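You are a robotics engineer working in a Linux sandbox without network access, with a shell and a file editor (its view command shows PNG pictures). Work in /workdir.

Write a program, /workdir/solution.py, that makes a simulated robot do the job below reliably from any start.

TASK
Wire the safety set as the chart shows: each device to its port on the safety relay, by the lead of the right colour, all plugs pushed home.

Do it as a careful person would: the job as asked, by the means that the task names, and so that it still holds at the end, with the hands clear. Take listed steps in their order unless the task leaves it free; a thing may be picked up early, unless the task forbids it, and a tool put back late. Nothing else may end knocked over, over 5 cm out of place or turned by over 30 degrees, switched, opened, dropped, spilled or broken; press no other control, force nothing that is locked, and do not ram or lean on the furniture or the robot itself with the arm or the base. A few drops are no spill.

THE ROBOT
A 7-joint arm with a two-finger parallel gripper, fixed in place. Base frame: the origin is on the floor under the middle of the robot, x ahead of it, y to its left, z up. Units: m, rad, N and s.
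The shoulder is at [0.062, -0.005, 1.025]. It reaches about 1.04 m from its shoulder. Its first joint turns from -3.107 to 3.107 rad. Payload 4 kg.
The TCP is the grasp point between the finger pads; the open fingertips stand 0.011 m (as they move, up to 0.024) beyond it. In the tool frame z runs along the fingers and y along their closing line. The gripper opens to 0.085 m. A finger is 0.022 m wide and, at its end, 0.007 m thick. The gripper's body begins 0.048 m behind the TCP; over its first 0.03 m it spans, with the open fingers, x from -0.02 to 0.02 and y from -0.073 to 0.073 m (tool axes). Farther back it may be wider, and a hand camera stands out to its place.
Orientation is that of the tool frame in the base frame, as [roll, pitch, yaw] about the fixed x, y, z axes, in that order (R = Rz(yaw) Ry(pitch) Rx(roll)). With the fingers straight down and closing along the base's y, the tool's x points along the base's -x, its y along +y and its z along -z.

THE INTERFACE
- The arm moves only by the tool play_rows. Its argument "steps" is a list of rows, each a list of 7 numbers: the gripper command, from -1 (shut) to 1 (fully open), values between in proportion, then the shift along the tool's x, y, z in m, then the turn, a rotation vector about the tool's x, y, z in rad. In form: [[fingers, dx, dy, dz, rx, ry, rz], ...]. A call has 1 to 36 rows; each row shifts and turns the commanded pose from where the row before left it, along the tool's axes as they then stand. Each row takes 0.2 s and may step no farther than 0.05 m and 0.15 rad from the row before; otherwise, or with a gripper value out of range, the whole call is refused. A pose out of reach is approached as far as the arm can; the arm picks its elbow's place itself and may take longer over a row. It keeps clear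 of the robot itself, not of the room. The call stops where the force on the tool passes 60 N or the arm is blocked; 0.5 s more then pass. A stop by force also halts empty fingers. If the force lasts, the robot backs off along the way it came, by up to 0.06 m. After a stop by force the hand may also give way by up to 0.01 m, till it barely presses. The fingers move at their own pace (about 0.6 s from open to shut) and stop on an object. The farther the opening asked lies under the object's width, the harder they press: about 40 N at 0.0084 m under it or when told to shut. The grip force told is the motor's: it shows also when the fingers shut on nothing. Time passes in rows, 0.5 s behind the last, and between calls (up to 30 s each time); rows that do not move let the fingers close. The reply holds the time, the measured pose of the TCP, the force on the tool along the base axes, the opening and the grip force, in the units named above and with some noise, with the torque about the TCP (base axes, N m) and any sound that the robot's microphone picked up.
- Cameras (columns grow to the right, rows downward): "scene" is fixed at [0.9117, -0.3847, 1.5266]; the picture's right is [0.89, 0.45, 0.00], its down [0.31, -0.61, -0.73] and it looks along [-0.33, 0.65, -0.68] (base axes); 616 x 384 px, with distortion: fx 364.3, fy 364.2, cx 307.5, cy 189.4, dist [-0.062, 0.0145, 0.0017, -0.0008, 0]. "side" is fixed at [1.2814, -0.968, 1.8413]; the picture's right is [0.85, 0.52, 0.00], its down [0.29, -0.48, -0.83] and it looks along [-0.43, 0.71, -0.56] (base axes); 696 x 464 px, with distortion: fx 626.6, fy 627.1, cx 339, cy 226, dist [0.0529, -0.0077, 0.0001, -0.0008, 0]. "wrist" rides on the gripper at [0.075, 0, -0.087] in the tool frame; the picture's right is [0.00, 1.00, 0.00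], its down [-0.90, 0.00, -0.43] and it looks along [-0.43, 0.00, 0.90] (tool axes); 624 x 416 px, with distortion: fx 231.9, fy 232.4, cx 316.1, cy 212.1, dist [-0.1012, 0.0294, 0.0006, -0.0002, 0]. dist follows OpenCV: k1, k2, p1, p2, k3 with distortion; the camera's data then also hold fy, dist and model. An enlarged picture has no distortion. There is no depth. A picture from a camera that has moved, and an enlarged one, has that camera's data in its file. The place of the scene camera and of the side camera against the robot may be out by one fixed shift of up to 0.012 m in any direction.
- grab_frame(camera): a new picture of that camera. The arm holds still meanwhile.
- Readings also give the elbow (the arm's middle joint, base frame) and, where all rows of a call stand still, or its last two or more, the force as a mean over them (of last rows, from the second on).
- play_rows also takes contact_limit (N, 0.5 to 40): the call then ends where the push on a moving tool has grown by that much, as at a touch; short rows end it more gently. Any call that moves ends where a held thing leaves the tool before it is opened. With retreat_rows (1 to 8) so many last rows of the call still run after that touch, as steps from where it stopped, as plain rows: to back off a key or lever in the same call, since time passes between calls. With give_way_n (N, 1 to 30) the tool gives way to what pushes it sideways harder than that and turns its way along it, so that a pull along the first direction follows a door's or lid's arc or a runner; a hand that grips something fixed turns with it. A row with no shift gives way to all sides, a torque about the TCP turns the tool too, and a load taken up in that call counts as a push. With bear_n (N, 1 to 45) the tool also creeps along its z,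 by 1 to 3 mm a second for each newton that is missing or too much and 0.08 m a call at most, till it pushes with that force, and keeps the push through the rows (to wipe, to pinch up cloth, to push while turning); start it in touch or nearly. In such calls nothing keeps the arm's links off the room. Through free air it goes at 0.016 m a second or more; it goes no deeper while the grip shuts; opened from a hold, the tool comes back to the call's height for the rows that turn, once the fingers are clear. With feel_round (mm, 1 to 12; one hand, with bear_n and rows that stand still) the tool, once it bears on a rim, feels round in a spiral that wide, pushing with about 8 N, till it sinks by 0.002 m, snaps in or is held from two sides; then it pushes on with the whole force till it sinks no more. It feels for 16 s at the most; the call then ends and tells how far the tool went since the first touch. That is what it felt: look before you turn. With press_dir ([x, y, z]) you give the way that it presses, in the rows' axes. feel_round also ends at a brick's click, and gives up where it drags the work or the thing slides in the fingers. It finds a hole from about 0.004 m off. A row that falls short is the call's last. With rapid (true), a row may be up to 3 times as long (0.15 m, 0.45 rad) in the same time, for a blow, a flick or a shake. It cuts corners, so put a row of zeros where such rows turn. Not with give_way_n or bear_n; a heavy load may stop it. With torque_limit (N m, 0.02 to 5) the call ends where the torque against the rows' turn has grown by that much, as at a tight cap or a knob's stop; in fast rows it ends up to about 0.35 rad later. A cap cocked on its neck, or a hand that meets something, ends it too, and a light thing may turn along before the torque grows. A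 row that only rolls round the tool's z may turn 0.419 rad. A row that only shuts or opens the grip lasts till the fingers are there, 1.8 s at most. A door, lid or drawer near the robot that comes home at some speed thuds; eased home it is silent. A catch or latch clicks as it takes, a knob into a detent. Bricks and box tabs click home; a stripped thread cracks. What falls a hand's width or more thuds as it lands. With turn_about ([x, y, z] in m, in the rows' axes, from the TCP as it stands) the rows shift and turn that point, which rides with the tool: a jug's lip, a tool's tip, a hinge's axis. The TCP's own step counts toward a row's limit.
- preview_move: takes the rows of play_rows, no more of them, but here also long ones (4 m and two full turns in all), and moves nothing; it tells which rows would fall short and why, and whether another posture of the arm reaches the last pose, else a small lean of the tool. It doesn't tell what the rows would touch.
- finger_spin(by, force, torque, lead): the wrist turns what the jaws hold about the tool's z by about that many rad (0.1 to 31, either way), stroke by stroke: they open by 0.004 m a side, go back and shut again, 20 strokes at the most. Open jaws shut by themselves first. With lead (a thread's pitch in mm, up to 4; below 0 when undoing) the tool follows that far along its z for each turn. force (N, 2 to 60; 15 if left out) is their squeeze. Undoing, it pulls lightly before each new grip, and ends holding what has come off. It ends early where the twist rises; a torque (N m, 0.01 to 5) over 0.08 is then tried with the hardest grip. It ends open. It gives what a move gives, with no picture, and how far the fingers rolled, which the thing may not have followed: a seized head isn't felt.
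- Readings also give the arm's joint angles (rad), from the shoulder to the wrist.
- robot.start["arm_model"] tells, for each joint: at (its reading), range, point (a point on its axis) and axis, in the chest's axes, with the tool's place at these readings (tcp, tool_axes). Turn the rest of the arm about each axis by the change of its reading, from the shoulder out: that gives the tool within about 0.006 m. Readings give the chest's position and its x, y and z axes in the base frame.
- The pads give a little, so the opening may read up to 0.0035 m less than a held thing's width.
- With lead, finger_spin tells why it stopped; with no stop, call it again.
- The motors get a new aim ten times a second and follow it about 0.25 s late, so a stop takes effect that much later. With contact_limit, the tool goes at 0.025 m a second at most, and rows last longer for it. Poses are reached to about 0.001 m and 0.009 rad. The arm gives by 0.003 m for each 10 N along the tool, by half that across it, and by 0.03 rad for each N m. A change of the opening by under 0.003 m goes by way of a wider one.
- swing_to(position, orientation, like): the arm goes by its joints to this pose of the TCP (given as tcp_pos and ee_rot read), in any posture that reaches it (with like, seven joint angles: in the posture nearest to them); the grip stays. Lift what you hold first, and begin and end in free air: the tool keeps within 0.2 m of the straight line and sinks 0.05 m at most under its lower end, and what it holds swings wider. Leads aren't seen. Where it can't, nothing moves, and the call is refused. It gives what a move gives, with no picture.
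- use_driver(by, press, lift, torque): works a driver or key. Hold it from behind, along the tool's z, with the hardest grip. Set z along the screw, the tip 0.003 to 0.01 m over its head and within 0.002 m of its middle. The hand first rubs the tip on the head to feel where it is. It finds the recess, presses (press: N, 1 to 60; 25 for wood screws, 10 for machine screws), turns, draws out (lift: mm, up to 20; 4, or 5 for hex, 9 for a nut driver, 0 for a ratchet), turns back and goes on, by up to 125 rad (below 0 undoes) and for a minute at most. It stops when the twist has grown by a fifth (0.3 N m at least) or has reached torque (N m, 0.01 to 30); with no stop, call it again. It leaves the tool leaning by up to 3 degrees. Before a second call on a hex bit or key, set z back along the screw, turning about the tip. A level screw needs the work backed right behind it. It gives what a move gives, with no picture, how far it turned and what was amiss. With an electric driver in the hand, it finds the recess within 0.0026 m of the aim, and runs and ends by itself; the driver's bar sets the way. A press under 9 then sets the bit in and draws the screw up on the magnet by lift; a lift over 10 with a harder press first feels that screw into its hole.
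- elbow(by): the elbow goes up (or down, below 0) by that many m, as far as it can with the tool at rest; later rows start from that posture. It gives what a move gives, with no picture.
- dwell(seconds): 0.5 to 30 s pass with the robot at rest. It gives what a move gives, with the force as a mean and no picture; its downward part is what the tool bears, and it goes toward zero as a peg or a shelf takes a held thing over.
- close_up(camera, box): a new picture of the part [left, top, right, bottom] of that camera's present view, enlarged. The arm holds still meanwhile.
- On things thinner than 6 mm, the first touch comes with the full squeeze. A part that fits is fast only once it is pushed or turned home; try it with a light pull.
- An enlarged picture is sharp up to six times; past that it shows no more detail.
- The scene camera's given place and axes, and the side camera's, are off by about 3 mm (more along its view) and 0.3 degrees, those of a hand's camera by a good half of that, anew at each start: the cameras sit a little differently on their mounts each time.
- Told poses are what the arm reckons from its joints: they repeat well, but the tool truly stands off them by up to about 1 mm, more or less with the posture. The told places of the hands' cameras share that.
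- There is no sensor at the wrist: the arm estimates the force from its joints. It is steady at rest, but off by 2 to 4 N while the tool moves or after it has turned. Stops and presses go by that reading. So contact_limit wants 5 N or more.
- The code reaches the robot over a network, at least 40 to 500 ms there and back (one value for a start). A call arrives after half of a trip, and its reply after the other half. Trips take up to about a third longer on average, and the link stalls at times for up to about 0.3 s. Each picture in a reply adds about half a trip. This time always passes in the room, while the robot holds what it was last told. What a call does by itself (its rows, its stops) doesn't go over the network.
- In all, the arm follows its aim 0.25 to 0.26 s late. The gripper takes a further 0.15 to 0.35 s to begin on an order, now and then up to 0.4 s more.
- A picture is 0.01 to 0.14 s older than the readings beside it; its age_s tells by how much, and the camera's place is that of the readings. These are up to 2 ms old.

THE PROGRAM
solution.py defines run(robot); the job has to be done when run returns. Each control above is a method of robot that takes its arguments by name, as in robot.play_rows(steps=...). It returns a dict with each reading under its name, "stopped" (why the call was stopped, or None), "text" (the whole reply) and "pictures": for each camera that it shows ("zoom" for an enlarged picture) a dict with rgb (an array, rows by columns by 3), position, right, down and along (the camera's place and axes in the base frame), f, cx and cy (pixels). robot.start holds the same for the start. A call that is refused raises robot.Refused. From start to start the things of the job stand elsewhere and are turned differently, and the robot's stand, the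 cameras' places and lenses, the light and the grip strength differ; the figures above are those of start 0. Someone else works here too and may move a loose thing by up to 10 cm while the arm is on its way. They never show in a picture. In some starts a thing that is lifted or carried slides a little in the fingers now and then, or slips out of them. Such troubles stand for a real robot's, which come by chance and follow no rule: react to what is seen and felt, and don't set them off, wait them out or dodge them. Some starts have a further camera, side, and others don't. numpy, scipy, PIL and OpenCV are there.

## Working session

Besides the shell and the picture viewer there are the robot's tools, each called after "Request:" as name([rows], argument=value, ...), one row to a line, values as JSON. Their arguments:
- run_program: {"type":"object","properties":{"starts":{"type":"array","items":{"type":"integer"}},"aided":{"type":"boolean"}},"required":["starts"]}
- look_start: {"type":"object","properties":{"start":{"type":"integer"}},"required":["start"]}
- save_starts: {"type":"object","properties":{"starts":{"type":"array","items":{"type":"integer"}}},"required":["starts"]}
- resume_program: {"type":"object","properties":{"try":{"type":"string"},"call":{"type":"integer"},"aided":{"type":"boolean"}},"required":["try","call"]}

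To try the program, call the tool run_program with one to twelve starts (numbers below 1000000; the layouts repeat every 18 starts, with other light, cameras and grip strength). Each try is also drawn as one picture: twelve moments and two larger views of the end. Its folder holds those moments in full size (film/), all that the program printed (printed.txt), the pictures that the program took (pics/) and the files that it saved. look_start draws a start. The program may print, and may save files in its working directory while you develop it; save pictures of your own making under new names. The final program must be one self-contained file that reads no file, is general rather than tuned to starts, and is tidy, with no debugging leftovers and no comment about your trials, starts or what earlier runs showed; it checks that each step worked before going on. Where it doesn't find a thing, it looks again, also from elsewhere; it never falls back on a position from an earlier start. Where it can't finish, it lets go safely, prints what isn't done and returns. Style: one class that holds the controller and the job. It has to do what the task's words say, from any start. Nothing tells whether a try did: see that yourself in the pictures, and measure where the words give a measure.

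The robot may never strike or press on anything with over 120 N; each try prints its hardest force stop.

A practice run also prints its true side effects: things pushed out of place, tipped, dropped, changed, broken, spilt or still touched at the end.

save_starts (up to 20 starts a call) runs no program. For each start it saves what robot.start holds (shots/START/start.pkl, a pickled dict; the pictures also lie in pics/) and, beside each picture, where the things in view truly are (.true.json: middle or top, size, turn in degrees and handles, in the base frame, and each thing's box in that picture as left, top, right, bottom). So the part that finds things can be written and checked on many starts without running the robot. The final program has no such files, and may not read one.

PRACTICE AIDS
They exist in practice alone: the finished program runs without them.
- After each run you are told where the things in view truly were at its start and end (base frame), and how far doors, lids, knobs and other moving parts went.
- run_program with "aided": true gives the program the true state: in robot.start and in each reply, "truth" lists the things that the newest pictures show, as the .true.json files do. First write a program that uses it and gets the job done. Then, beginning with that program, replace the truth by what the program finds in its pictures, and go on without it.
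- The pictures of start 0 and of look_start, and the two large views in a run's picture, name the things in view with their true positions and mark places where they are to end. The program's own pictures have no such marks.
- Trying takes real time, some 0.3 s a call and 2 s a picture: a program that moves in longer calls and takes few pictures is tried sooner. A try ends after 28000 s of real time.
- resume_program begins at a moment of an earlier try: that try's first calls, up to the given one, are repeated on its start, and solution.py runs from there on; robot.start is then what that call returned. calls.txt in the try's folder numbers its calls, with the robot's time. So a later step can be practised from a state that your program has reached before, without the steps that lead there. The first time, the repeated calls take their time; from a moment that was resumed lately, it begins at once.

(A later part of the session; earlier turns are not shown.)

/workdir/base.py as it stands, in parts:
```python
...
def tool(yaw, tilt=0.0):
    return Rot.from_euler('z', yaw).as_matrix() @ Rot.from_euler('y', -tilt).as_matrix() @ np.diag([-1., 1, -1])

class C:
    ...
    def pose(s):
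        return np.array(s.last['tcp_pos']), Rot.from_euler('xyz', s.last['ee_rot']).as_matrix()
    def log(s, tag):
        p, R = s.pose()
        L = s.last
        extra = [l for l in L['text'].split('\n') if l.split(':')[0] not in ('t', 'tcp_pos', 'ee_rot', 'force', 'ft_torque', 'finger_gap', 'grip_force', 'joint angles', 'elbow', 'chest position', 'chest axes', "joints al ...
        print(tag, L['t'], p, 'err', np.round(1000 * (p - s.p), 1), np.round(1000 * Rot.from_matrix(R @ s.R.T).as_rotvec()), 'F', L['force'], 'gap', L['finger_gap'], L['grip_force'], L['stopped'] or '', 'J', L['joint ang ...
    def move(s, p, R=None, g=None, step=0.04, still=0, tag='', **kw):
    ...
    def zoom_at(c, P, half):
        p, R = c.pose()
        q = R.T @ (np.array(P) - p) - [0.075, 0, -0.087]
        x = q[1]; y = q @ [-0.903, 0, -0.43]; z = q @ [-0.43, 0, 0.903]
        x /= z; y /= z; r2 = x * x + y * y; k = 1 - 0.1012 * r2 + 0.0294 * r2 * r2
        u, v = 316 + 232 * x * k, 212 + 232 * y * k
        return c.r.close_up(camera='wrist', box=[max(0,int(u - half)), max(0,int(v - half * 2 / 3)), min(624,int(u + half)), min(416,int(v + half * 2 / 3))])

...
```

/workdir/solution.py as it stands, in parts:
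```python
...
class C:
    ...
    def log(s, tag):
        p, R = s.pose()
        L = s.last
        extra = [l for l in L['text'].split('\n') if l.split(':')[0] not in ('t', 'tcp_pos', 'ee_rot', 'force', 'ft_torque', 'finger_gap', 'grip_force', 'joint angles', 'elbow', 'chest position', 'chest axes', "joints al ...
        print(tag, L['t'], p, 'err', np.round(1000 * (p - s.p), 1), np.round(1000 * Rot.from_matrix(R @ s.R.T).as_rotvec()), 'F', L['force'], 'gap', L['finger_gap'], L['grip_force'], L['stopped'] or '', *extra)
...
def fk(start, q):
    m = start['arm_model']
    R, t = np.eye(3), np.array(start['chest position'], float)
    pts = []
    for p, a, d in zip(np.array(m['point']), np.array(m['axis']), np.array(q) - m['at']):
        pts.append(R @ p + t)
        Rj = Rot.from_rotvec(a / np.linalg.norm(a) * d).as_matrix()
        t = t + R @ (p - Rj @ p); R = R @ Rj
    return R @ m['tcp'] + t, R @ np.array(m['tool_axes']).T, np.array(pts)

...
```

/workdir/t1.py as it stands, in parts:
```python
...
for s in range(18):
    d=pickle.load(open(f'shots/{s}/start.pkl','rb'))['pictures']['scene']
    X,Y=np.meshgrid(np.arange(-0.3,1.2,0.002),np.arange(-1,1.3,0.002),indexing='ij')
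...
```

Request:
run_program(starts=[1])

```text
start 1: the program ran to its end; ended at 64 s after 18 calls; force stops 0; side effects: none; picture: runs/009_start1/film.png
truly, at the start (base frame, m): yellow lead middle [0.418, -0.279, 0.743]; yellow plug middle [0.531, -0.274, 0.748], turned -102.0 degrees; yellow plug middle [0.519, -0.328, 0.748], turned -102.0 degrees; blue lead middle [0.38, 0.488, 0.743]; blue plug middle [0.493, 0.484, 0.748], turned -106.0 degrees; blue plug middle [0.478, 0.431, 0.748], turned -106.0 degrees; red lead middle [0.531, 0.398, 0.743]; red plug middle [0.644, 0.425, 0.748], turned -103.0 degrees; red plug middle [0.631, 0.371, 0.748], turned -103.0 degrees; orange lead middle [0.388, 0.097, 0.743]; orange plug middle [0.397, 0.293, 0.748], turned 172.0 degrees; orange plug middle [0.382, -0.098, 0.748], turned 3.0 degrees; green lead middle [0.445, -0.492, 0.743]; green plug middle [0.535, -0.423, 0.748], turned -67.0 degrees; green plug middle [0.557, -0.474, 0.748], turned -67.0 degrees
truly, at the end (base frame, m): yellow lead middle [0.418, -0.279, 0.743]; yellow plug middle [0.531, -0.274, 0.748], turned -102.0 degrees; yellow plug middle [0.519, -0.328, 0.748], turned -102.0 degrees; blue lead middle [0.38, 0.488, 0.743]; blue plug middle [0.493, 0.484, 0.748], turned -106.0 degrees; blue plug middle [0.478, 0.431, 0.748], turned -106.0 degrees; red lead middle [0.531, 0.398, 0.743]; red plug middle [0.644, 0.425, 0.748], turned -103.0 degrees; red plug middle [0.631, 0.371, 0.748], turned -103.0 degrees; orange lead middle [0.388, 0.097, 0.743]; orange plug middle [0.397, 0.293, 0.748], turned 172.0 degrees; orange plug middle [0.382, -0.098, 0.748], turned 3.0 degrees; green lead middle [0.445, -0.492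, 0.743]; green plug middle [0.535, -0.423, 0.748], turned -67.0 degrees; green plug middle [0.557, -0.474, 0.748], turned -67.0 degrees; wiring chart middle [0.777, -0.079, 0.873], turned -94.0 degrees
2, -2.96, -1.41, -0.199] E 1.4369
 18.8 [0.4199 0.0003 0.8499] err [-0.1  0.3 -0.1] [ 1. -0. -2.] F [0.2, 1.0, -1.8] gap 0.0852 0.0  J [-0.536, 0.534, -0.735, 2.059, -2.613, -0.74, -0.534] E 1.3891
 21.3 [0.4202 0.3    0.85  ] err [0.2 0.  0. ] [-2.  0. -2.] F [-1.0, 0.6, -0.9] gap 0.0852 0.0  J [0.279, 0.707, -0.66, 1.698, -2.616, -0.922, -1.152] E 1.347
 24.5 [0.35   0.3001 0.8499] err [ 0.   0.1 -0.1] [-4. -4.  3.] F [-0.2, 2.0, -0.2] gap 0.0852 0.0  J [0.14, 0.794, -1.068, 1.869, -2.304, -1.009, 0.023] E 1.3231
 27.1 [0.3506 0.3    0.8506] err [0.6 0.  0.6] [ 1.  3. -2.] F [-1.6, 1.3, -1.6] gap 0.0852 0.0  J [0.054, 0.979, -1.33, 1.862, -2.11, -1.211, 1.054] E 1.265
 31.9 [0.3501 0.2997 0.8502] err [ 0.1 -0.3  0.2] [-4. -2. -0.] F [-1.2, 0.7, -1.6] gap 0.0852 0.1  J [0.347, 0.616, -0.67, 1.876, -2.627, -0.829, -1.286] E 1.3698
 36.0 [ 0.4196 -0.3495  0.8502] err [-0.4  0.5  0.2] [2. 2. 4.] F [0.4, 0.5, -3.0] gap 0.0852 0.1  J [-1.192, 0.787, -0.721, 1.573, -2.557, -1.009, 0.3] E 1.325
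 39.2 [ 0.3504 -0.3498  0.8505] err [0.4 0.2 0.5] [-2. -1.  1.] F [1.6, -1.0, -2.8] gap 0.0852 0.1  J [-1.18, 0.625, -0.454, 1.754, -2.791, -0.841, -1.037] E 1.368
 42.6 [ 0.3497 -0.3492  1.171 ] err [-0.3  0.8  1. ] [ 2. -1.  1.] F [-1.0, -0.1, -1.3] gap 0.0852 0.0  J [-1.365, 0.485, -0.956, 1.002, -2.74, -1.824, 0.574] E 1.399
 45.2 [0.3596 0.0008 1.1704] err [-0.4  0.8  0.4] [-2. -2. -4.] F [-1.0, -0.4, -1.4] gap 0.0852 0.0  J [-1.513, 0.119, -1.656, 1.466, -3.019, -1.684, -0.133] E 1.4429
 48.6 [0.3498 0.3507 1.1707] err [-0.2  0.7  0.7] [ 2. -4. -2.] F [1.2, 0.9, -1.6] gap 0.0852 0.0  J [0.342, 0.538, -1.133, 1.0, -2.634, -1.852, -1.26] E 1.3887
 52.6 [ 0.3297 -0.      0.8507] err [-0.3 -0.   0.7] [ 2. -2.  1.] F [-0.6, -0.5, -1.8] gap 0.0852 0.0  J [-0.874, 0.559, -1.187, 2.321, -2.346, -0.759, -0.887] E 1.3848
 55.0 [ 0.3299 -0.3     0.8505] err [-0.1  0.   0.5] [ 7. -0. -0.] F [-0.5, 0.4, -2.3] gap 0.0852 0.1  J [-1.559, 0.833, -1.166, 1.908, -2.248, -1.049, -0.003] E 1.3118
 58.7 [ 0.6201 -0.55    0.8509] err [0.1 0.  0.9] [ 2.  3. -2.] F [-0.9, -1.7, -1.9] gap 0.0852 0.1  J [-1.093, 1.234, -0.995, 0.77, -2.201, -1.054, -0.044] E 1.169
 61.3 [ 0.4189 -0.3506  0.851 ] err [-1.1 -0.6  1. ] [-4. -2. -2.] F [0.3, -0.4, -0.2] gap 0.0852 0.1  J [-1.351, 0.953, -1.098, 1.573, -2.241, -1.187, 0.065] E 1.273
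 63.9 [0.4194 0.0001 0.8512] err [-0.6  0.1  1.2] [-6.  0. -4.] F [0.8, -1.5, -2.1] gap 0.0852 0.1  J [-0.737, 0.703, -1.103, 2.054, -2.318, -0.916, -0.836] E 1.3491
```

```bash
cd /workdir; sed 's/F \[.*J//' runs/009_start1/printed.txt | cut -c1-300
```

```text
swing 4.4 [0.6485 0.0048 1.1193] err [-0.4  0.   0.1] [-1. -1. -2.]  [-0.616, 0.202, -0.721, 1.852, 0.579, 0.251, 2.571] E 1.438
swing 14.4 [0.649  0.004  1.1196] err [-0.2 -0.2 -0. ] [-2. -2.  4.]  [-0.597, 0.197, -0.695, 1.852, -2.611, -0.244, -0.52] E 1.4382
 16.8 [0.4204 0.     1.0806] err [0.4 0.  0.6] [ 0. -7. -4.]  [-0.792, 0.216, -0.972, 1.602, -2.96, -1.41, -0.199] E 1.4369
 18.8 [0.4199 0.0003 0.8499] err [-0.1  0.3 -0.1] [ 1. -0. -2.]  [-0.536, 0.534, -0.735, 2.059, -2.613, -0.74, -0.534] E 1.3891
 21.3 [0.4202 0.3    0.85  ] err [0.2 0.  0. ] [-2.  0. -2.]  [0.279, 0.707, -0.66, 1.698, -2.616, -0.922, -1.152] E 1.347
 24.5 [0.35   0.3001 0.8499] err [ 0.   0.1 -0.1] [-4. -4.  3.]  [0.14, 0.794, -1.068, 1.869, -2.304, -1.009, 0.023] E 1.3231
 27.1 [0.3506 0.3    0.8506] err [0.6 0.  0.6] [ 1.  3. -2.]  [0.054, 0.979, -1.33, 1.862, -2.11, -1.211, 1.054] E 1.265
 31.9 [0.3501 0.2997 0.8502] err [ 0.1 -0.3  0.2] [-4. -2. -0.]  [0.347, 0.616, -0.67, 1.876, -2.627, -0.829, -1.286] E 1.3698
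 36.0 [ 0.4196 -0.3495  0.8502] err [-0.4  0.5  0.2] [2. 2. 4.]  [-1.192, 0.787, -0.721, 1.573, -2.557, -1.009, 0.3] E 1.325
 39.2 [ 0.3504 -0.3498  0.8505] err [0.4 0.2 0.5] [-2. -1.  1.]  [-1.18, 0.625, -0.454, 1.754, -2.791, -0.841, -1.037] E 1.368
 42.6 [ 0.3497 -0.3492  1.171 ] err [-0.3  0.8  1. ] [ 2. -1.  1.]  [-1.365, 0.485, -0.956, 1.002, -2.74, -1.824, 0.574] E 1.399
 45.2 [0.3596 0.0008 1.1704] err [-0.4  0.8  0.4] [-2. -2. -4.]  [-1.513, 0.119, -1.656, 1.466, -3.019, -1.684, -0.133] E 1.4429
 48.6 [0.3498 0.3507 1.1707] err [-0.2  0.7  0.7] [ 2. -4. -2.]  [0.342, 0.538, -1.133, 1.0, -2.634, -1.852, -1.26] E 1.3887
 52.6 [ 0.3297 -0.      0.8507] err [-0.3 -0.   0.7] [ 2. -2.  1.]  [-0.874, 0.559, -1.187, 2.321, -2.346, -0.759, -0.887] E 1.3848
 55.0 [ 0.3299 -0.3     0.8505] err [-0.1  0.   0.5] [ 7. -0. -0.]  [-1.559, 0.833, -1.166, 1.908, -2.248, -1.049, -0.003] E 1.3118
 58.7 [ 0.6201 -0.55    0.8509] err [0.1 0.  0.9] [ 2.  3. -2.]  [-1.093, 1.234, -0.995, 0.77, -2.201, -1.054, -0.044] E 1.169
 61.3 [ 0.4189 -0.3506  0.851 ] err [-1.1 -0.6  1. ] [-4. -2. -2.]  [-1.351, 0.953, -1.098, 1.573, -2.241, -1.187, 0.065] E 1.273
 63.9 [0.4194 0.0001 0.8512] err [-0.6  0.1  1.2] [-6.  0. -4.]  [-0.737, 0.703, -1.103, 2.054, -2.318, -0.916, -0.836] E 1.3491
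```

```bash
cd /workdir
sed -n 12,16p runs/006_start1/calls.txt; cat base.py | sed "s/, 'J', L\['joint angles'\], 'E', L\['elbow'\]\[2\]//" > solution.py; cat >> solution.py <<'EOF'

def run(robot):
    c = C(robot, g=-1)
    c.log = lambda tag: None
    P0 = np.array([0.4600, -0.1478, 0.7962])
    c.p, c.R = np.array([0.4559, -0.1484, 0.7983]), tool(0)
    for dy, dz, pitch, yaw in [(0, 0, 0, 0), (2, 0, 0, 0), (3, 0, 0, 0), (4, 0, 0, 0), (0, -2, 0, 0), (0, -3, 0, 0), (0, -4, 0, 0), (0, 3, 0, 0), (0, 4, 0, 0), (0, 0, 0.06, 0), (0, 0, 0.12, 0), (0, 0, -0.12, 0), (0, 0, 0, 0.1)]:
        R = tool(yaw, pitch)
        tip = P0 + [0.036, 0, -0.018] + np.array([0, dy, dz]) / 1000
        P = tip - R @ np.array([-0.036, 0, 0.018])
        c.move(P, R, still=2, step=0.01)
        f0 = np.array(c.last['force'])
        r = c.move(P + [0.035, 0, 0], step=0.002, contact_limit=22)
        print((dy, dz, pitch, yaw), 'went', np.round(1000 * (c.pose()[0] - P), 1), 'F', np.round(r['force'] - f0, 1), 'snap' in r['text'], r['stopped'], [l for l in r['text'].split('\n') if 'heard' in l])
        c.p, c.R = c.pose()
        if dy == dz == pitch == yaw == 0:
            for k in range(8):
                r = c.move(c.p - [0.002, 0, 0], still=2)
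                print('  pull', np.round(1000 * (c.pose()[0] - P), 1), r['force'], [l for l in r['text'].split('\n') if 'heard' in l])
        r = c.move(P, R, step=0.004)
        if r['stopped']: print(r['text']); c.p, c.R = c.pose()
    c.zoom_at(c.p + [0.02, 0, -0.018], 75)
EOF
```

```text
12 17.2 s grab_frame
13 17.7 s close_up
14 19.2 s play_rows
15 20.6 s play_rows
16 22.0 s play_rows
```

Request:
resume_program(try="006_start1", call=11)

```text
start 1: the program ran to its end; ended at 113 s after 48 calls; force stops 0; side effects: ss orange lead b is still touched; picture: runs/010_start1/film.png
truly, at the start (base frame, m): yellow lead middle [0.418, -0.279, 0.743]; yellow plug middle [0.531, -0.274, 0.748], turned -102.0 degrees; yellow plug middle [0.519, -0.328, 0.748], turned -102.0 degrees; blue lead middle [0.38, 0.488, 0.743]; blue plug middle [0.493, 0.484, 0.748], turned -106.0 degrees; blue plug middle [0.478, 0.431, 0.748], turned -106.0 degrees; red lead middle [0.531, 0.398, 0.743]; red plug middle [0.644, 0.425, 0.748], turned -103.0 degrees; red plug middle [0.631, 0.371, 0.748], turned -103.0 degrees; orange lead middle [0.388, 0.097, 0.743]; orange plug middle [0.397, 0.293, 0.748], turned 172.0 degrees; orange plug middle [0.382, -0.098, 0.748], turned 3.0 degrees; green lead middle [0.445, -0.492, 0.743]; green plug middle [0.535, -0.423, 0.748], turned -67.0 degrees; green plug middle [0.557, -0.474, 0.748], turned -67.0 degrees
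truly, at the end (base frame, m): yellow lead middle [0.418, -0.279, 0.743]; yellow plug middle [0.531, -0.274, 0.748], turned -102.0 degrees; yellow plug middle [0.519, -0.328, 0.748], turned -102.0 degrees; blue lead middle [0.38, 0.488, 0.743]; blue plug middle [0.493, 0.484, 0.748], turned -106.0 degrees; blue plug middle [0.478, 0.431, 0.748], turned -106.0 degrees; red lead middle [0.531, 0.398, 0.743]; red plug middle [0.644, 0.425, 0.748], turned -103.0 degrees; red plug middle [0.631, 0.371, 0.748], turned -103.0 degrees; orange lead middle [0.358, -0.034, 0.751]; orange plug middle [0.328, 0.155, 0.748], turned 90.0 degrees; orange plug middle [0.465, -0.15, 0.777], turned 97.0 degrees; green lead middle [0.445, -0.492, 0.743]; green plug middle [0.535, -0.423, 0.748], turned -67.0 degrees; green plug middle [0.557, -0.474, 0.748], turned -67.0 degrees; wiring chart middle [0.777, -0.079, 0.873], turned -94.0 degrees
was asked; the commanded pose now lies on the row's line, as far along as the tool got ['heard: snap']
(3, 0, 0, 0) went [5.4 2.  0.3] F [-1.9 -0.4  0.6] False stopped in row 11: the force on the tool changed by as much as was asked; the commanded pose now lies on the row's line, as far along as the tool got []
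(4, 0, 0, 0) went [ 5.2 -0.2  0.1] F [-2.1 -2.8  1.9] False stopped in row 10: the force on the tool changed by as much as was asked; the commanded pose now lies on the row's line, as far along as the tool got []
(0, -2, 0, 0) went [17.  -0.2  1.4] F [-0.6 -0.2  0.7] True stopped in row 16: the force on the tool changed by as much as was asked; the commanded pose now lies on the row's line, as far along as the tool got ['heard: snap']
(0, -3, 0, 0) went [ 5.7  0.1 -1.9] F [-3.2 -0.5 -1.3] False stopped in row 11: the force on the tool changed by as much as was asked; the commanded pose now lies on the row's line, as far along as the tool got []
(0, -4, 0, 0) went [16.9  0.   2.5] F [-2.8  3.7  0.3] True stopped in row 15: the force on the tool changed by as much as was asked; the commanded pose now lies on the row's line, as far along as the tool got ['heard: snap']
(0, 3, 0, 0) went [17.5 -0.4 -3.5] F [ 0.7  0.2 -4.9] True stopped in row 17: the force on the tool changed by as much as was asked; the commanded pose now lies on the row's line, as far along as the tool got ['heard: snap']
(0, 4, 0, 0) went [5.3 0.3 1.3] F [-0.5 -5.2 -4.9] False stopped in row 11: the force on the tool changed by as much as was asked; the commanded pose now lies on the row's line, as far along as the tool got []
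(0, 0, 0.06, 0) went [17.1 -0.1  0.8] F [1.7 1.4 5.8] True stopped in row 16: the force on the tool changed by as much as was asked; the commanded pose now lies on the row's line, as far along as the tool got ['heard: snap']
(0, 0, 0.12, 0) went [12.2 -0.2  0.4] F [-1.   0.9  1. ] False stopped in row 14: the force on the tool changed by as much as was asked; the commanded pose now lies on the row's line, as far along as the tool got []
(0, 0, -0.12, 0) went [12.1 -0.5 -0.1] F [-2.8 -2.   1.4] False stopped in row 13: the force on the tool changed by as much as was asked; the commanded pose now lies on the row's line, as far along as the tool got []
(0, 0, 0, 0.1) went [14.9  0.5  0.2] F [ 2.6 -1.  -2.2] False stopped in row 14: the force on the tool changed by as much as was asked; the commanded pose now lies on the row's line, as far along as the tool got []
```

```bash
cd /workdir; head -10 runs/010_start1/printed.txt | cut -c1-120
```

```text
(0, 0, 0, 0) went [17.5  0.  -0.5] F [-8.2  5.2 -2.8] True stopped in row 16: the force on the tool changed by as much a
  pull [17.2  0.  -0.8] [-1.0, 1.5, -2.8] []
  pull [17.1  0.  -0.9] [1.8, 1.1, -3.4] []
  pull [16.9  0.2 -1. ] [5.0, -0.6, -4.9] []
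  pull [15.1  0.  -1. ] [5.8, -0.9, -6.6] []
  pull [ 9.5  0.  -0.8] [0.7, 0.5, -5.9] []
  pull [ 6.3  0.  -0.5] [-1.3, -0.5, -5.1] ['heard: pop']
  pull [ 4.3  0.  -0.2] [-2.2, 2.1, -2.3] []
  pull [ 2.9 -0.1 -0.6] [-2.6, 0.3, -2.7] []
(2, 0, 0, 0) went [17.4 -2.2 -0.5] F [-1.4  1.9 -1.6] True stopped in row 18: the force on the tool changed by as much a
```

```bash
cd /workdir
mkdir -p src; cat > src/00_head.py <<'EOF'
"""Wires the safety set as its chart shows.

The program finds the rack of devices, reads the chart, and then takes the leads one by one:
it grips a plug, lays the lead out in front of the rack, pushes the plug into its relay port,
and does the same with the other plug at the device.

Most places are in the rack's frame: the origin is on the table under the relay's middle port,
x points into the rack, y along it to the left and z up. Lengths are in metres.
"""
import cv2
import numpy as np
from scipy import ndimage
from scipy.optimize import least_squares, linear_sum_assignment
from scipy.spatial.transform import Rotation

# The rack: sockets along its face, and its parts as boxes (x0, x1, y0, y1, top).
PORT_Y = (0.072, 0.036, 0.0, -0.036, -0.072)
DEVICE_Y = (0.212, 0.142, -0.142, -0.212, -0.282)
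SOCKET_Z = 0.038
RELAY_LENGTH, RELAY_DEPTH, RACK_TOP = 0.200, 0.094, 0.058
RACK_BOXES = ((0.0, 0.096, -0.312, 0.242, 0.060),
              (0.048, 0.084, 0.122, 0.232, 0.185),
              (0.028, 0.090, -0.312, -0.116, 0.125))
USUAL_BENCH_HEIGHT = 0.75

# The arm.
TOOL_LENGTH = 0.3095
WRIST_REACH = (0.262, 0.715)
FULL_OPENING = 0.085
FREE_ROLL_MIDDLE = 0.5

HUES = {"red": (340, 10), "orange": (10, 34), "yellow": (34, 70), "green": (95, 175), "blue": (195, 250)}
UP = np.array([0.0, 0.0, 1.0])


EOF
cat > src/10_geom.py <<'EOF'
# ---------------------------------------------------------------- geometry

def turn_z(angle):
    return Rotation.from_euler("z", angle).as_matrix()


def heading(yaw, pitch=0.0):
    """Unit vector with the given compass angle and rise."""
    return np.array([np.cos(yaw) * np.cos(pitch), np.sin(yaw) * np.cos(pitch), np.sin(pitch)])


def tool_axes(yaw, tilt=0.0):
    """Fingers down, hand camera looking towards yaw; tilt swings the fingertips that way too."""
    return Rotation.from_euler("yz", [-tilt, yaw]).as_matrix() @ np.diag([-1.0, 1.0, -1.0])


def wrap(angle):
    return (angle + np.pi) % (2 * np.pi) - np.pi


def box_corners(box):
    x0, x1, y0, y1, top = box
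    return np.array([[x, y, z] for x in (x0, x1) for y in (y0, y1) for z in (0.0, top)])


def project(view, points):
    """Pixel places of points; NaN for those behind the camera or far outside its field."""
    q = (np.asarray(points) - view["eye"]) @ view["axes"].T
    depth = np.where(q[..., 2] > 1e-3, q[..., 2], np.nan)
    x, y = q[..., 0] / depth, q[..., 1] / depth
    if "dist" in view:
        k1, k2, p1, p2, k3 = view["dist"]
        r2 = np.where(x * x + y * y < 4.0, x * x + y * y, np.nan)
        k = 1 + r2 * (k1 + r2 * (k2 + r2 * k3))
        x, y = x * k + 2 * p1 * x * y + p2 * (r2 + 2 * x * x), y * k + p1 * (r2 + 2 * y * y) + 2 * p2 * x * y
    return np.stack([view["cx"] + view["f"] * x, view["cy"] + view.get("fy", view["f"]) * y], -1)


def rays(view, pixels):
    """Unit lines of sight through pixels."""
    pixels = np.asarray(pixels, float)
    xy = (pixels - [view["cx"], view["cy"]]) / [view["f"], view.get("fy", view["f"])]
    if "dist" in view:
        xy = cv2.undistortPoints(xy.reshape(-1, 1, 2), np.eye(3), np.array(view["dist"], float)).reshape(xy.shape)
    lines = xy @ view["axes"][:2] + view["axes"][2]
    return lines / np.linalg.norm(lines, axis=-1, keepdims=True)


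def on_plane(view, pixels, point, normal=UP):
    lines = rays(view, pixels)
    return view["eye"] + lines * ((np.asarray(point) - view["eye"]) @ normal / (lines @ normal))[..., None]


def sample(view, points, image=None):
    """The picture (or an image of its size) as it falls on a grid of points; zero outside it."""
    pixels = np.nan_to_num(project(view, points), nan=-9.0).astype(np.float32)
    return cv2.remap(view["rgb"] if image is None else image, pixels[..., 0], pixels[..., 1], cv2.INTER_LINEAR)


def grid(origin, down, right, rows, columns):
    """Points origin + i * down + j * right."""
    i, j = np.mgrid[:rows, :columns]
    return np.asarray(origin) + i[..., None] * np.asarray(down) + j[..., None] * np.asarray(right)


def disc(radius):
    return cv2.getStructuringElement(cv2.MORPH_ELLIPSE, (2 * int(radius) + 1,) * 2)


# ---------------------------------------------------------------- colours

def white_balance(rgb):
    """Channel gains that make the greyish part of a picture grey."""
    pixels = rgb.reshape(-1, 3)[::7].astype(np.float32)
    pixels = pixels[pixels.sum(1) > np.percentile(pixels.sum(1), 40)]
    shares = pixels / pixels.mean(1, keepdims=True)
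    greyish = np.ptp(shares, axis=1) < 0.3
    return 1 / np.median(shares[greyish] if greyish.sum() > 100 else shares, axis=0)


def colour_mask(rgb, colour, saturation=0.4):
    hue, sat, value = cv2.split(cv2.cvtColor(rgb, cv2.COLOR_RGB2HSV))
    low, high = HUES[colour]
    return (((hue - low) % 360 < (high - low) % 360) & (sat > saturation) & (value * sat > 0.07)).astype(np.uint8)


EOF
cat > src/20_rack.py <<'EOF'
# ---------------------------------------------------------------- the rack

def relay_outline(view, top_z):
    """Middle, length and long direction of the relay's yellow top, were it at height top_z."""
    step = 0.002
    points = grid([-1.1, -1.1, top_z], [step, 0, 0], [0, step, 0], 1100, 1100)
    mask = cv2.morphologyEx(colour_mask(sample(view, points), "yellow", 0.5), cv2.MORPH_CLOSE, disc(3))
    count, labels = cv2.connectedComponents(cv2.morphologyEx(mask, cv2.MORPH_OPEN, disc(13)))
    best = None
    for label in range(1, count):
        blob = cv2.dilate((labels == label).astype(np.uint8), disc(6)) & mask
        middle, sides, angle = cv2.minAreaRect(np.argwhere(blob).astype(np.float32))
        length, width = max(sides) * step, min(sides) * step
        if 0.14 < length < 0.30 and 0.35 < width / length < 0.8 and (best is None or blob.sum() > best[0]):
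            along = np.radians(angle) + (np.pi / 2 if sides[1] > sides[0] else 0)
            best = (blob.sum(), np.array([-1.1 + middle[0] * step, -1.1 + middle[1] * step, top_z]), length, along)
    return best and best[1:]


def find_socket(view, y, reach=0.012):
    """Pixel place of the empty socket (dark hole, bright rim) near y on the rack's face, or None."""
    step, half = 0.00025, 30
    count = int(reach / step) + half
    points = grid([0, y + count * step, SOCKET_Z + count * step], [0, 0, -step], [0, -step, 0], 2 * count + 1, 2 * count + 1)
    patch = sample(view, points)
    radius = np.hypot(*np.mgrid[-half:half + 1, -half:half + 1]) * step
    hole, rim = radius < 0.0040, np.abs(radius - 0.0050) < 0.0004
    face = (radius > 0.0060) & (radius < 0.0075)
    lightness = np.log(cv2.GaussianBlur(patch.mean(2), (0, 0), 1.0) + 0.03)

    def mean(image, zone):
        return cv2.filter2D(image, -1, (zone / zone.sum()).astype(np.float32))[half:-half, half:-half]

    def spread(zone):
        return np.sqrt(np.maximum(mean(lightness ** 2, zone) - mean(lightness, zone) ** 2, 0))

    score = mean(lightness, rim) + 0.5 * mean(lightness, face) - 1.5 * mean(lightness, hole)
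    score -= 2 * spread(face) + spread(hole)
    i, j = np.unravel_index(np.argmax(score), score.shape)
    if score[i, j] < 0.15 or min(i, j) == 0 or max(i, j) == len(score) - 1:
        return None
    return project(view, points[i + half, j + half])


def fit_rack(sightings):
    """Shift and turn of the rack that best explain (view, socket's y, pixel) sightings, and the misfit."""
    def misses(p):
        return np.concatenate([np.cross(turn_z(p[3]) @ [0, y, SOCKET_Z] + p[:3] - view["eye"], rays(view, pixel))
                               for view, y, pixel in sightings])

    fit = least_squares(misses, np.zeros(4), loss="soft_l1", f_scale=0.001)
    return fit.x[:3], fit.x[3], np.linalg.norm(fit.fun.reshape(-1, 3), axis=1)


EOF
cat > src/60_class.py <<'EOF'
class Wiring:
    """The robot's controller and the wiring job."""

    def __init__(self, robot):
        self.robot = robot
        self.reading = robot.start
        self.origin, self.axes = np.zeros(3), np.eye(3)
        self.aim = self.measured()
        self.opening = FULL_OPENING
        self.gains = {name: white_balance(p["rgb"]) for name, p in robot.start["pictures"].items()}
        self.lens = robot.start["pictures"]["wrist"]
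        position, axes = self.aim
        self.mount = (axes.T @ (self.lens["position"] - position),
                      np.array([self.lens[k] for k in ("right", "down", "along")]) @ axes)
        self.mount_error = np.zeros(3)
        self.chart_box = None

    # ------------------------------------------------------------ frames and pictures

    def measured(self):
        """The tool's place and axes as last read."""
        axes = Rotation.from_euler("xyz", self.reading["ee_rot"]).as_matrix()
        return (self.reading["tcp_pos"] - self.origin) @ self.axes, self.axes.T @ axes

    def shoulder(self):
        start = self.robot.start
        return (np.add(start["chest position"], [*start["arm_model"]["point"][0][:2], 0]) - self.origin) @ self.axes

    def shift_frame(self, shift, turn=0.0):
        """Moves the working frame's origin to shift and turns the frame about the vertical."""
        rotation = turn_z(turn)
        self.origin, self.axes = self.origin + self.axes @ shift, self.axes @ rotation
        self.aim = (self.aim[0] - shift) @ rotation, rotation.T @ self.aim[1]

    def view(self, picture, camera):
        """A picture with balanced colours and its camera's place in the working frame."""
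        view = {k: picture[k] for k in ("f", "fy", "cx", "cy", "dist") if k in picture}
        view["rgb"] = np.asarray(picture["rgb"], np.float32) * (self.gains[camera] / 255).astype(np.float32)
        view["eye"] = (picture["position"] - self.origin) @ self.axes
        view["axes"] = np.array([picture[k] for k in ("right", "down", "along")]) @ self.axes
        if camera == "wrist":
            view["eye"] += self.aim[1] @ self.mount_error
            view["tool"], view["opening"] = self.measured(), self.reading["finger_gap"]
        self.dump(view)  # DEV
        return view

    def look(self, camera="wrist"):
        return self.view(self.robot.grab_frame(camera=camera)["pictures"][camera], camera)

    def look_closely(self, points):
        """An enlarged hand-camera picture that holds the points."""
        position, axes = self.measured()
        now = dict(self.lens, eye=position + axes @ (self.mount[0] + self.mount_error), axes=self.mount[1] @ axes.T)
        size = np.array(self.lens["rgb"].shape[1::-1])
        pixels = np.clip(np.nan_to_num(project(now, points)), 0, size)
        low, high = pixels.min(0), pixels.max(0)
        span = size * np.clip(((high - low) / size).max(), 1 / 6, 0.95)
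        corner = np.clip((low + high - span) / 2, 0, size - span)
        box = [int(v) for v in (*corner, *(corner + span))]
        return self.view(self.robot.close_up(camera="wrist", box=box)["pictures"]["zoom"], "wrist")

    # ------------------------------------------------------------ motion

    def yaw(self):
        """The tool's yaw, counted so that the last joint's range is one unbroken stretch."""
        position, axes = self.aim
        return self.unwound(position, np.arctan2(-axes[0, 1], axes[1, 1]))

    def bearing(self, position):
        offset = np.asarray(position) - self.shoulder()
        return np.arctan2(offset[1], offset[0])

    def unwound(self, position, yaw):
        middle = self.bearing(position) + FREE_ROLL_MIDDLE
        return middle + wrap(yaw - middle)

    def reaches(self, position, yaw=0.0, tilt=0.0):
        wrist = position - TOOL_LENGTH * tool_axes(yaw, tilt)[:, 2]
        return WRIST_REACH[0] < np.linalg.norm(wrist - self.shoulder()) < WRIST_REACH[1]

    def play(self, poses, still=0, **options):
        """Runs through the poses, a row each; returns whether the last one was reached."""
        fingers = float(np.clip(2 * self.opening / FULL_OPENING - 1, -1, 1))
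        poses = list(poses) + [poses[-1]] * still
        for first in range(0, len(poses), 36):
            rows, (position, axes) = [], self.aim
            for next_position, next_axes in poses[first:first + 36]:
                turn = Rotation.from_matrix(axes.T @ next_axes).as_rotvec()
                rows.append([fingers, *((next_position - position) @ axes).tolist(), *turn.tolist()])
                position, axes = next_position, next_axes
            self.reading = self.robot.play_rows(steps=rows, **options)
            self.aim = position, axes
            self.trace()  # DEV
            if self.reading["stopped"] or "out of reach" in self.reading["text"]:
                self.aim = self.measured()
                return False
        return True

    def go(self, *waypoints, step=0.04, still=0, **options):
        """Moves through (position, yaw, tilt) waypoints in straight lines, the yaw inside the joint's range."""
        position, axes = self.aim
        pose = np.array([*position, self.yaw(), np.arctan2(-axes[2, 0], -axes[2, 2])])
        poses = []
        for position, yaw, tilt in waypoints:
            target = np.array([*position, self.unwound(position, yaw), tilt])
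            change = target - pose
            count = int(np.ceil(max(np.linalg.norm(change[:3]) / step, np.linalg.norm(change[3:]) / 0.13, 1)))
            poses += [(p[:3], tool_axes(*p[3:])) for p in np.linspace(pose, target, count + 1)[1:]]
            pose = target
        return self.play(poses, still, **options)

    def slide(self, shift, step=0.04, still=0, **options):
        """Shifts the tool without turning it."""
        position, axes = self.aim
        count = int(np.ceil(max(np.linalg.norm(shift) / step, 1)))
        return self.play([(position + np.multiply(shift, k / count), axes) for k in range(1, count + 1)], still, **options)

    def set_fingers(self, opening):
        self.opening = opening
        self.slide([0, 0, 0], still=2)

    def arm_pose(self, joints):
        """The tool's place and axes in the base frame at the given joint angles."""
        model = self.robot.start["arm_model"]
        rotation, shift = np.eye(3), np.array(self.robot.start["chest position"])
        for point, axis, change in zip(np.array(model["point"]), np.array(model["axis"]), np.subtract(joints, model["at"])):
            turn = Rotation.from_rotvec(axis * change).as_matrix()
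            rotation, shift = rotation @ turn, shift + rotation @ (point - turn @ point)
        return rotation @ model["tcp"] + shift, rotation @ np.array(model["tool_axes"]).T

    def flip_wrist(self, bearing):
        """Turns the wrist over, so that the last joint is mid-range when the camera is on the robot's side."""
        for wrist in ([0.55, 0.25, 2.6], [0.55 - np.pi, -0.25, 2.6 - np.pi]):
            joints = [bearing - 0.6, 0.1, -0.7, 1.85, *wrist]
            position, axes = self.arm_pose(joints)
            self.reading = self.robot.swing_to(position=position.tolist(), like=joints,
                                               orientation=Rotation.from_matrix(axes).as_euler("xyz").tolist())
            self.aim = (position - self.origin) @ self.axes, self.axes.T @ axes
            self.trace()  # DEV
        position, axes = self.aim
        turn = Rotation.from_matrix(axes.T @ tool_axes(self.bearing(position), 0.8)).as_rotvec()
        self.play([(position, axes @ Rotation.from_rotvec(turn * k / 5).as_matrix()) for k in range(1, 6)])

EOF
cat > src/62_find.py <<'EOF'
    # ------------------------------------------------------------ finding the rack

    def find_rack(self):
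        """Puts the working frame on the rack."""
        top = USUAL_BENCH_HEIGHT + RACK_TOP
        shoulder = self.shoulder()
        seen = [relay_outline(self.view(p, name), top) for name, p in self.robot.start["pictures"].items()]
        bearings = [self.bearing(outline[0]) for outline in seen if outline] + [0.0, 0.8, -0.8]
        self.slide([0, 0, max(0.0, top + 0.28 - self.aim[0][2])])
        self.flip_wrist(bearings[0])
        for bearing in bearings:
            self.go((shoulder * [1, 1, 0] + 0.40 * heading(bearing) + (top + 0.28) * UP, bearing, 0.0))
            outline = relay_outline(self.look(), top)
            if outline and self.frame_from_relay(outline) and self.frame_from_sockets():
                return
            self.slide([0, 0, top + 0.28 - self.origin[2] - self.aim[0][2]])
            self.shift_frame(-self.origin @ self.axes, -np.arctan2(self.axes[1, 0], self.axes[0, 0]))
        raise RuntimeError("the safety relay was not found")

    def frame_from_relay(self, outline):
        """Looks down on the relay, whose known length tells its height."""
        middle, _, along = outline
        facing = along + np.pi / 2 if abs(wrap(along + np.pi / 2 - self.bearing(middle))) < np.pi / 2 else along - np.pi / 2
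        self.go((middle + 0.02 * heading(facing) + 0.26 * UP, facing, 0.0))
        view = self.look()
        outline = relay_outline(view, middle[2])
        if not outline:
            return False
        middle, length, along = outline
        middle = view["eye"] + (middle - view["eye"]) * RELAY_LENGTH / length
        facing += wrap(2 * (along + np.pi / 2 - facing)) / 2
        self.shift_frame(middle - RELAY_DEPTH / 2 * heading(facing) - RACK_TOP * UP, facing)
        return True

    def frame_from_sockets(self):
        """Refines the frame on the sockets, each seen from a high and a low place."""
        for places in (((0.0, 0.16),), ((0.0, 0.10), (0.16, 0.10), (-0.21, 0.10), (-0.19, 0.17), (0.0, 0.17), (0.17, 0.17))):
            sightings = []
            for y, z in places:
                self.go(([-0.07 if z < 0.12 else -0.04, y, z], 0.0, 0.1))
                view = self.look_closely([[0, y + dy, SOCKET_Z + dz] for dy in (-0.1, 0.1) for dz in (-0.02, 0.02)])
                for socket in PORT_Y + DEVICE_Y:
                    pixel = find_socket(view, socket, 0.016 if len(places) == 1 else 0.008) if abs(socket - y) < 0.08 else None
                    if pixel is not None:
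                        sightings.append((view, socket, pixel))
            if len(sightings) < (3 if len(places) == 1 else 10):
                return False
            shift, turn, misses = fit_rack(sightings)
            print('rack', len(sightings), np.round(shift * 1000, 1), round(turn, 4), np.round(misses * 1000, 1))  # DEV
            if np.median(misses) > 0.0015:
                return False
            self.shift_frame(shift, turn)
        return True

EOF
cat > src/90_dev.py <<'EOF'
    dumps = 0
    def dump(self, view, tag=''):
        import pickle
        self.dumps += 1
        v = dict(view, rgb=np.clip(view['rgb'] * 240, 0, 255).astype(np.uint8), origin=self.origin, frame=self.axes, shoulder=self.shoulder())
        v['rgb'] = cv2.imencode('.png', v['rgb'])[1]
        pickle.dump(v, open(f'v{self.dumps:03d}.pkl', 'wb'))

    def trace(self):
        L = self.reading
        p, R = self.measured()
        extra = [l[:170] for l in L['text'].split('\n') if l.split(':')[0] not in ('t', 'tcp_pos', 'ee_rot', 'force', 'ft_torque', 'finger_gap', 'grip_force', 'joint angles', 'elbow', 'chest position', 'chest axes', "joints allow a turn about the tool's z of", 'mean force')]
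        print('  .', L['t'], np.round(p, 4), 'err', np.round(1000 * (p - self.aim[0]), 1), 'yaw %.2f' % self.yaw(), 'F', np.round(np.array(L['force']) @ self.axes, 1), 'gap', L['finger_gap'], 'J', np.round(L['joint angles'], 1), *extra)

EOF
cat > src/95_job.py <<'EOF'
    def run(self):
        np.set_printoptions(precision=4, suppress=True, linewidth=200)
        self.find_rack()
        print('frame', self.origin, np.degrees(np.arctan2(self.axes[1, 0], self.axes[0, 0])), self.shoulder(), 'dumps', self.dumps)
        self.go(([-0.03, 0.17, 0.33], 0, 0), ([0.05, 0, 0.36], 0, 0.65))
        self.look()
        self.look_closely([[0.17, -0.3, 0], [0.17, 0.3, 0], [0.3, 0.3, 0.27], [0.3, -0.3, 0.27]])
        for x, y in ((-0.06, 0.38), (-0.08, 0), (-0.06, -0.40)):
            self.go(([x, y, 0.31], 0, 0))
            self.look()


def run(robot):
    Wiring(robot).run()
EOF
cat > build.sh <<'EOF'
#!/bin/bash
# dev build; "final" strips the DEV lines
cd /workdir
if [ "$1" = final ]; then cat $(ls src/*.py | grep -v _dev) | grep -v '# DEV' > solution.py; else cat src/*.py > solution.py; fi
python3 -m py_compile solution.py
EOF
chmod +x build.sh; ./build.sh
```

```text
(no output)
```

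Request:
run_program(starts=[0])

```text
start 0: the program ran to its end; ended at 64 s after 31 calls; force stops 0; side effects: none; picture: runs/011_start0/film.png
truly, at the start (base frame, m): yellow lead middle [0.587, 0.078, 0.743]; yellow plug middle [0.689, 0.126, 0.748], turned -79.0 degrees; yellow plug middle [0.7, 0.072, 0.748], turned -79.0 degrees; blue lead middle [0.224, 0.7, 0.743]; blue plug middle [0.29, 0.793, 0.748], turned -50.0 degrees; blue plug middle [0.326, 0.75, 0.748], turned -50.0 degrees; red lead middle [0.379, 0.609, 0.744]; red plug middle [0.45, 0.667, 0.748], turned -39.0 degrees; red plug middle [0.493, 0.632, 0.748], turned -39.0 degrees; orange lead middle [0.4, 0.344, 0.743]; orange plug middle [0.245, 0.464, 0.748], turned -133.0 degrees; orange plug middle [0.556, 0.226, 0.748], turned 58.0 degrees; green lead middle [0.851, -0.005, 0.743]; green plug middle [0.858, 0.109, 0.748], turned -18.0 degrees; green plug middle [0.91, 0.092, 0.748], turned -18.0 degrees
truly, at the end (base frame, m): yellow lead middle [0.587, 0.078, 0.743]; yellow plug middle [0.689, 0.126, 0.748], turned -79.0 degrees; yellow plug middle [0.7, 0.072, 0.748], turned -79.0 degrees; blue lead middle [0.224, 0.7, 0.743]; blue plug middle [0.29, 0.793, 0.748], turned -50.0 degrees; blue plug middle [0.326, 0.75, 0.748], turned -50.0 degrees; red lead middle [0.379, 0.609, 0.744]; red plug middle [0.45, 0.667, 0.748], turned -39.0 degrees; red plug middle [0.493, 0.632, 0.748], turned -39.0 degrees; orange lead middle [0.4, 0.344, 0.743]; orange plug middle [0.245, 0.464, 0.748], turned -133.0 degrees; orange plug middle [0.556, 0.226, 0.748], turned 58.0 degrees; green lead middle [0.851, -0.005, 0.743]; green plug middle [0.858, 0.109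, 0.748], turned -18.0 degrees; green plug middle [0.91, 0.092, 0.748], turned -18.0 degrees
 -2.8]
  . 18.5 [0.5081 0.3676 1.1665] err [ 0.2  0.3 -0.4] yaw 0.65 F [0.9 0.1 1.6] gap 0.0852 J [ 0.   0.1 -0.8  1.8  0.6  0.3  2.6]
  . 28.4 [0.508  0.3669 1.168 ] err [-0.4 -0.1  0.7] yaw 0.65 F [-1.7 -2.9  0.7] gap 0.0852 J [ 0.   0.1 -0.7  1.9 -2.6 -0.2 -0.6]
  . 30.1 [0.508  0.3669 1.1675] err [-0.4 -0.1  0.2] yaw 0.69 F [-0.7 -2.5  0.5] gap 0.0852 J [-0.1  0.2 -0.9  1.6 -2.8 -0.6 -0.3]
  . 32.2 [0.3742 0.2476 1.0877] err [ 0.1  0.  -0.3] yaw 0.67 F [-0.7 -1.6  1.3] gap 0.0852 J [ 0.   0.3 -0.9  1.5 -2.9 -1.5 -0.2]
  . 34.8 [0.5154 0.3928 1.0683] err [-0.2  0.2  0.3] yaw 0.79 F [-0.9 -1.8  1.2] gap 0.0852 J [ 0.5  0.8 -0.7  0.6 -2.6 -1.8 -0.1]
  . 37.3 [-0.0407 -0.0003  0.1603] err [-0.7 -0.3  0.3] yaw 0.00 F [-3.5 -1.2  2.9] gap 0.0852 J [ 0.2  0.7 -0.8  1.6 -2.6 -1.  -0.4]
rack 5 [ 3.3  0.9 -8.1] 0.0022 [0.1 0.1 0.1 0.  0. ]
  . 39.0 [-0.0701  0.0006  0.0995] err [-0.1  0.6 -0.5] yaw -0.00 F [-1.9 -0.5  1.2] gap 0.0852 J [ 0.2  0.7 -0.7  1.8 -2.5 -0.8 -0.5]
  . 40.8 [-0.0698  0.1603  0.1002] err [0.2 0.3 0.2] yaw 0.00 F [-3.  -1.2  1.5] gap 0.0852 J [ 0.6  0.7 -0.7  1.7 -2.5 -0.8 -0.8]
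  . 43.8 [-0.0695 -0.2099  0.1001] err [0.5 0.1 0.1] yaw -0.00 F [-2.6 -1.1  1.6] gap 0.0852 J [-0.1  0.9 -0.8  1.5 -2.5 -0.9  0. ]
  . 46.0 [-0.0402 -0.1897  0.1693] err [-0.2  0.3 -0.7] yaw 0.00 F [-1.8 -2.3  1.9] gap 0.0852 J [-0.1  0.8 -0.8  1.4 -2.6 -1.1  0. ]
  . 48.8 [-0.0401 -0.0002  0.1694] err [-0.1 -0.2 -0.6] yaw 0.00 F [-2.4 -0.8  3.7] gap 0.0852 J [ 0.2  0.7 -0.8  1.6 -2.6 -1.  -0.4]
  . 50.8 [-0.0398  0.17    0.17  ] err [ 0.2 -0.  -0. ] yaw 0.00 F [-1.5 -1.5  2.3] gap 0.0852 J [ 0.6  0.7 -0.8  1.5 -2.5 -1.1 -0.7]
rack 16 [0.2 0.2 0.2] -0.0033 [0.1 0.1 0.3 0.3 0.3 0.4 2.3 0.3 2.1 0.3 0.1 0.2 0.3 0.4 0.7 0.6]
frame [0.4846 0.362  0.7385] 44.936877231087514 [-0.5562  0.0437  0.2863] dumps 12
  . 53.8 [0.0492 0.0013 0.3608] err [-0.8  1.3  0.8] yaw -0.00 F [-2.5  0.1  1.4] gap 0.0852 J [ 0.   0.5 -1.   1.5 -2.5 -0.8 -0.4]
  . 57.1 [-0.0605  0.3806  0.3101] err [-0.5  0.6  0.1] yaw 0.00 F [-1.1 -1.2  0.8] gap 0.0852 J [ 1.1  0.9 -0.8  0.7 -2.5 -1.7 -0.9]
  . 60.1 [-0.0802 -0.0002  0.3102] err [-0.2 -0.2  0.2] yaw -0.00 F [-2.5 -1.   1.8] gap 0.0852 J [ 0.1  0.6 -1.   1.3 -2.7 -1.5 -0.3]
  . 63.7 [-0.0612 -0.386   0.3102] err [-1.2 14.   0.2] yaw 0.00 F [-2.3 -1.3  3.1] gap 0.0852 J [ 0.1  1.1 -0.8  0.  -2.3 -2.   0.7] out of reach, approached as far as the arm can: row 11 (row 11: joint 4, 6 at its end (1 is at the shoulder); short by 0.014 m and 0.0 rad)
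```

```bash
cd /workdir; d=$(ls -d runs/* | tail -1); ls $d; cut -c1-220 $d/printed.txt
```

```text
calls.txt
film
film.png
pics
printed.txt
solution.py
v001.pkl
v002.pkl
v003.pkl
v004.pkl
v005.pkl
v006.pkl
v007.pkl
v008.pkl
v009.pkl
v010.pkl
v011.pkl
v012.pkl
v013.pkl
v014.pkl
v015.pkl
v016.pkl
v017.pkl
  . 2.3 [ 0.5387 -0.0673  1.0878] err [-0.2 -0.3 -0.2] yaw 0.00 F [ 0.6 -1.2  1.2] gap 0.0852 J [ 0.3  0.5  0.7  1.2 -0.3  1.6 -2.8]
  . 18.5 [0.5081 0.3676 1.1665] err [ 0.2  0.3 -0.4] yaw 0.65 F [0.9 0.1 1.6] gap 0.0852 J [ 0.   0.1 -0.8  1.8  0.6  0.3  2.6]
  . 28.4 [0.508  0.3669 1.168 ] err [-0.4 -0.1  0.7] yaw 0.65 F [-1.7 -2.9  0.7] gap 0.0852 J [ 0.   0.1 -0.7  1.9 -2.6 -0.2 -0.6]
  . 30.1 [0.508  0.3669 1.1675] err [-0.4 -0.1  0.2] yaw 0.69 F [-0.7 -2.5  0.5] gap 0.0852 J [-0.1  0.2 -0.9  1.6 -2.8 -0.6 -0.3]
  . 32.2 [0.3742 0.2476 1.0877] err [ 0.1  0.  -0.3] yaw 0.67 F [-0.7 -1.6  1.3] gap 0.0852 J [ 0.   0.3 -0.9  1.5 -2.9 -1.5 -0.2]
  . 34.8 [0.5154 0.3928 1.0683] err [-0.2  0.2  0.3] yaw 0.79 F [-0.9 -1.8  1.2] gap 0.0852 J [ 0.5  0.8 -0.7  0.6 -2.6 -1.8 -0.1]
  . 37.3 [-0.0407 -0.0003  0.1603] err [-0.7 -0.3  0.3] yaw 0.00 F [-3.5 -1.2  2.9] gap 0.0852 J [ 0.2  0.7 -0.8  1.6 -2.6 -1.  -0.4]
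rack 5 [ 3.3  0.9 -8.1] 0.0022 [0.1 0.1 0.1 0.  0. ]
  . 39.0 [-0.0701  0.0006  0.0995] err [-0.1  0.6 -0.5] yaw -0.00 F [-1.9 -0.5  1.2] gap 0.0852 J [ 0.2  0.7 -0.7  1.8 -2.5 -0.8 -0.5]
  . 40.8 [-0.0698  0.1603  0.1002] err [0.2 0.3 0.2] yaw 0.00 F [-3.  -1.2  1.5] gap 0.0852 J [ 0.6  0.7 -0.7  1.7 -2.5 -0.8 -0.8]
  . 43.8 [-0.0695 -0.2099  0.1001] err [0.5 0.1 0.1] yaw -0.00 F [-2.6 -1.1  1.6] gap 0.0852 J [-0.1  0.9 -0.8  1.5 -2.5 -0.9  0. ]
  . 46.0 [-0.0402 -0.1897  0.1693] err [-0.2  0.3 -0.7] yaw 0.00 F [-1.8 -2.3  1.9] gap 0.0852 J [-0.1  0.8 -0.8  1.4 -2.6 -1.1  0. ]
  . 48.8 [-0.0401 -0.0002  0.1694] err [-0.1 -0.2 -0.6] yaw 0.00 F [-2.4 -0.8  3.7] gap 0.0852 J [ 0.2  0.7 -0.8  1.6 -2.6 -1.  -0.4]
  . 50.8 [-0.0398  0.17    0.17  ] err [ 0.2 -0.  -0. ] yaw 0.00 F [-1.5 -1.5  2.3] gap 0.0852 J [ 0.6  0.7 -0.8  1.5 -2.5 -1.1 -0.7]
rack 16 [0.2 0.2 0.2] -0.0033 [0.1 0.1 0.3 0.3 0.3 0.4 2.3 0.3 2.1 0.3 0.1 0.2 0.3 0.4 0.7 0.6]
frame [0.4846 0.362  0.7385] 44.936877231087514 [-0.5562  0.0437  0.2863] dumps 12
  . 53.8 [0.0492 0.0013 0.3608] err [-0.8  1.3  0.8] yaw -0.00 F [-2.5  0.1  1.4] gap 0.0852 J [ 0.   0.5 -1.   1.5 -2.5 -0.8 -0.4]
  . 57.1 [-0.0605  0.3806  0.3101] err [-0.5  0.6  0.1] yaw 0.00 F [-1.1 -1.2  0.8] gap 0.0852 J [ 1.1  0.9 -0.8  0.7 -2.5 -1.7 -0.9]
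  . 60.1 [-0.0802 -0.0002  0.3102] err [-0.2 -0.2  0.2] yaw -0.00 F [-2.5 -1.   1.8] gap 0.0852 J [ 0.1  0.6 -1.   1.3 -2.7 -1.5 -0.3]
  . 63.7 [-0.0612 -0.386   0.3102] err [-1.2 14.   0.2] yaw 0.00 F [-2.3 -1.3  3.1] gap 0.0852 J [ 0.1  1.1 -0.8  0.  -2.3 -2.   0.7] out of reach, approached as far as the arm can: row 11 (row 11: joint 4, 6 at its end 
```

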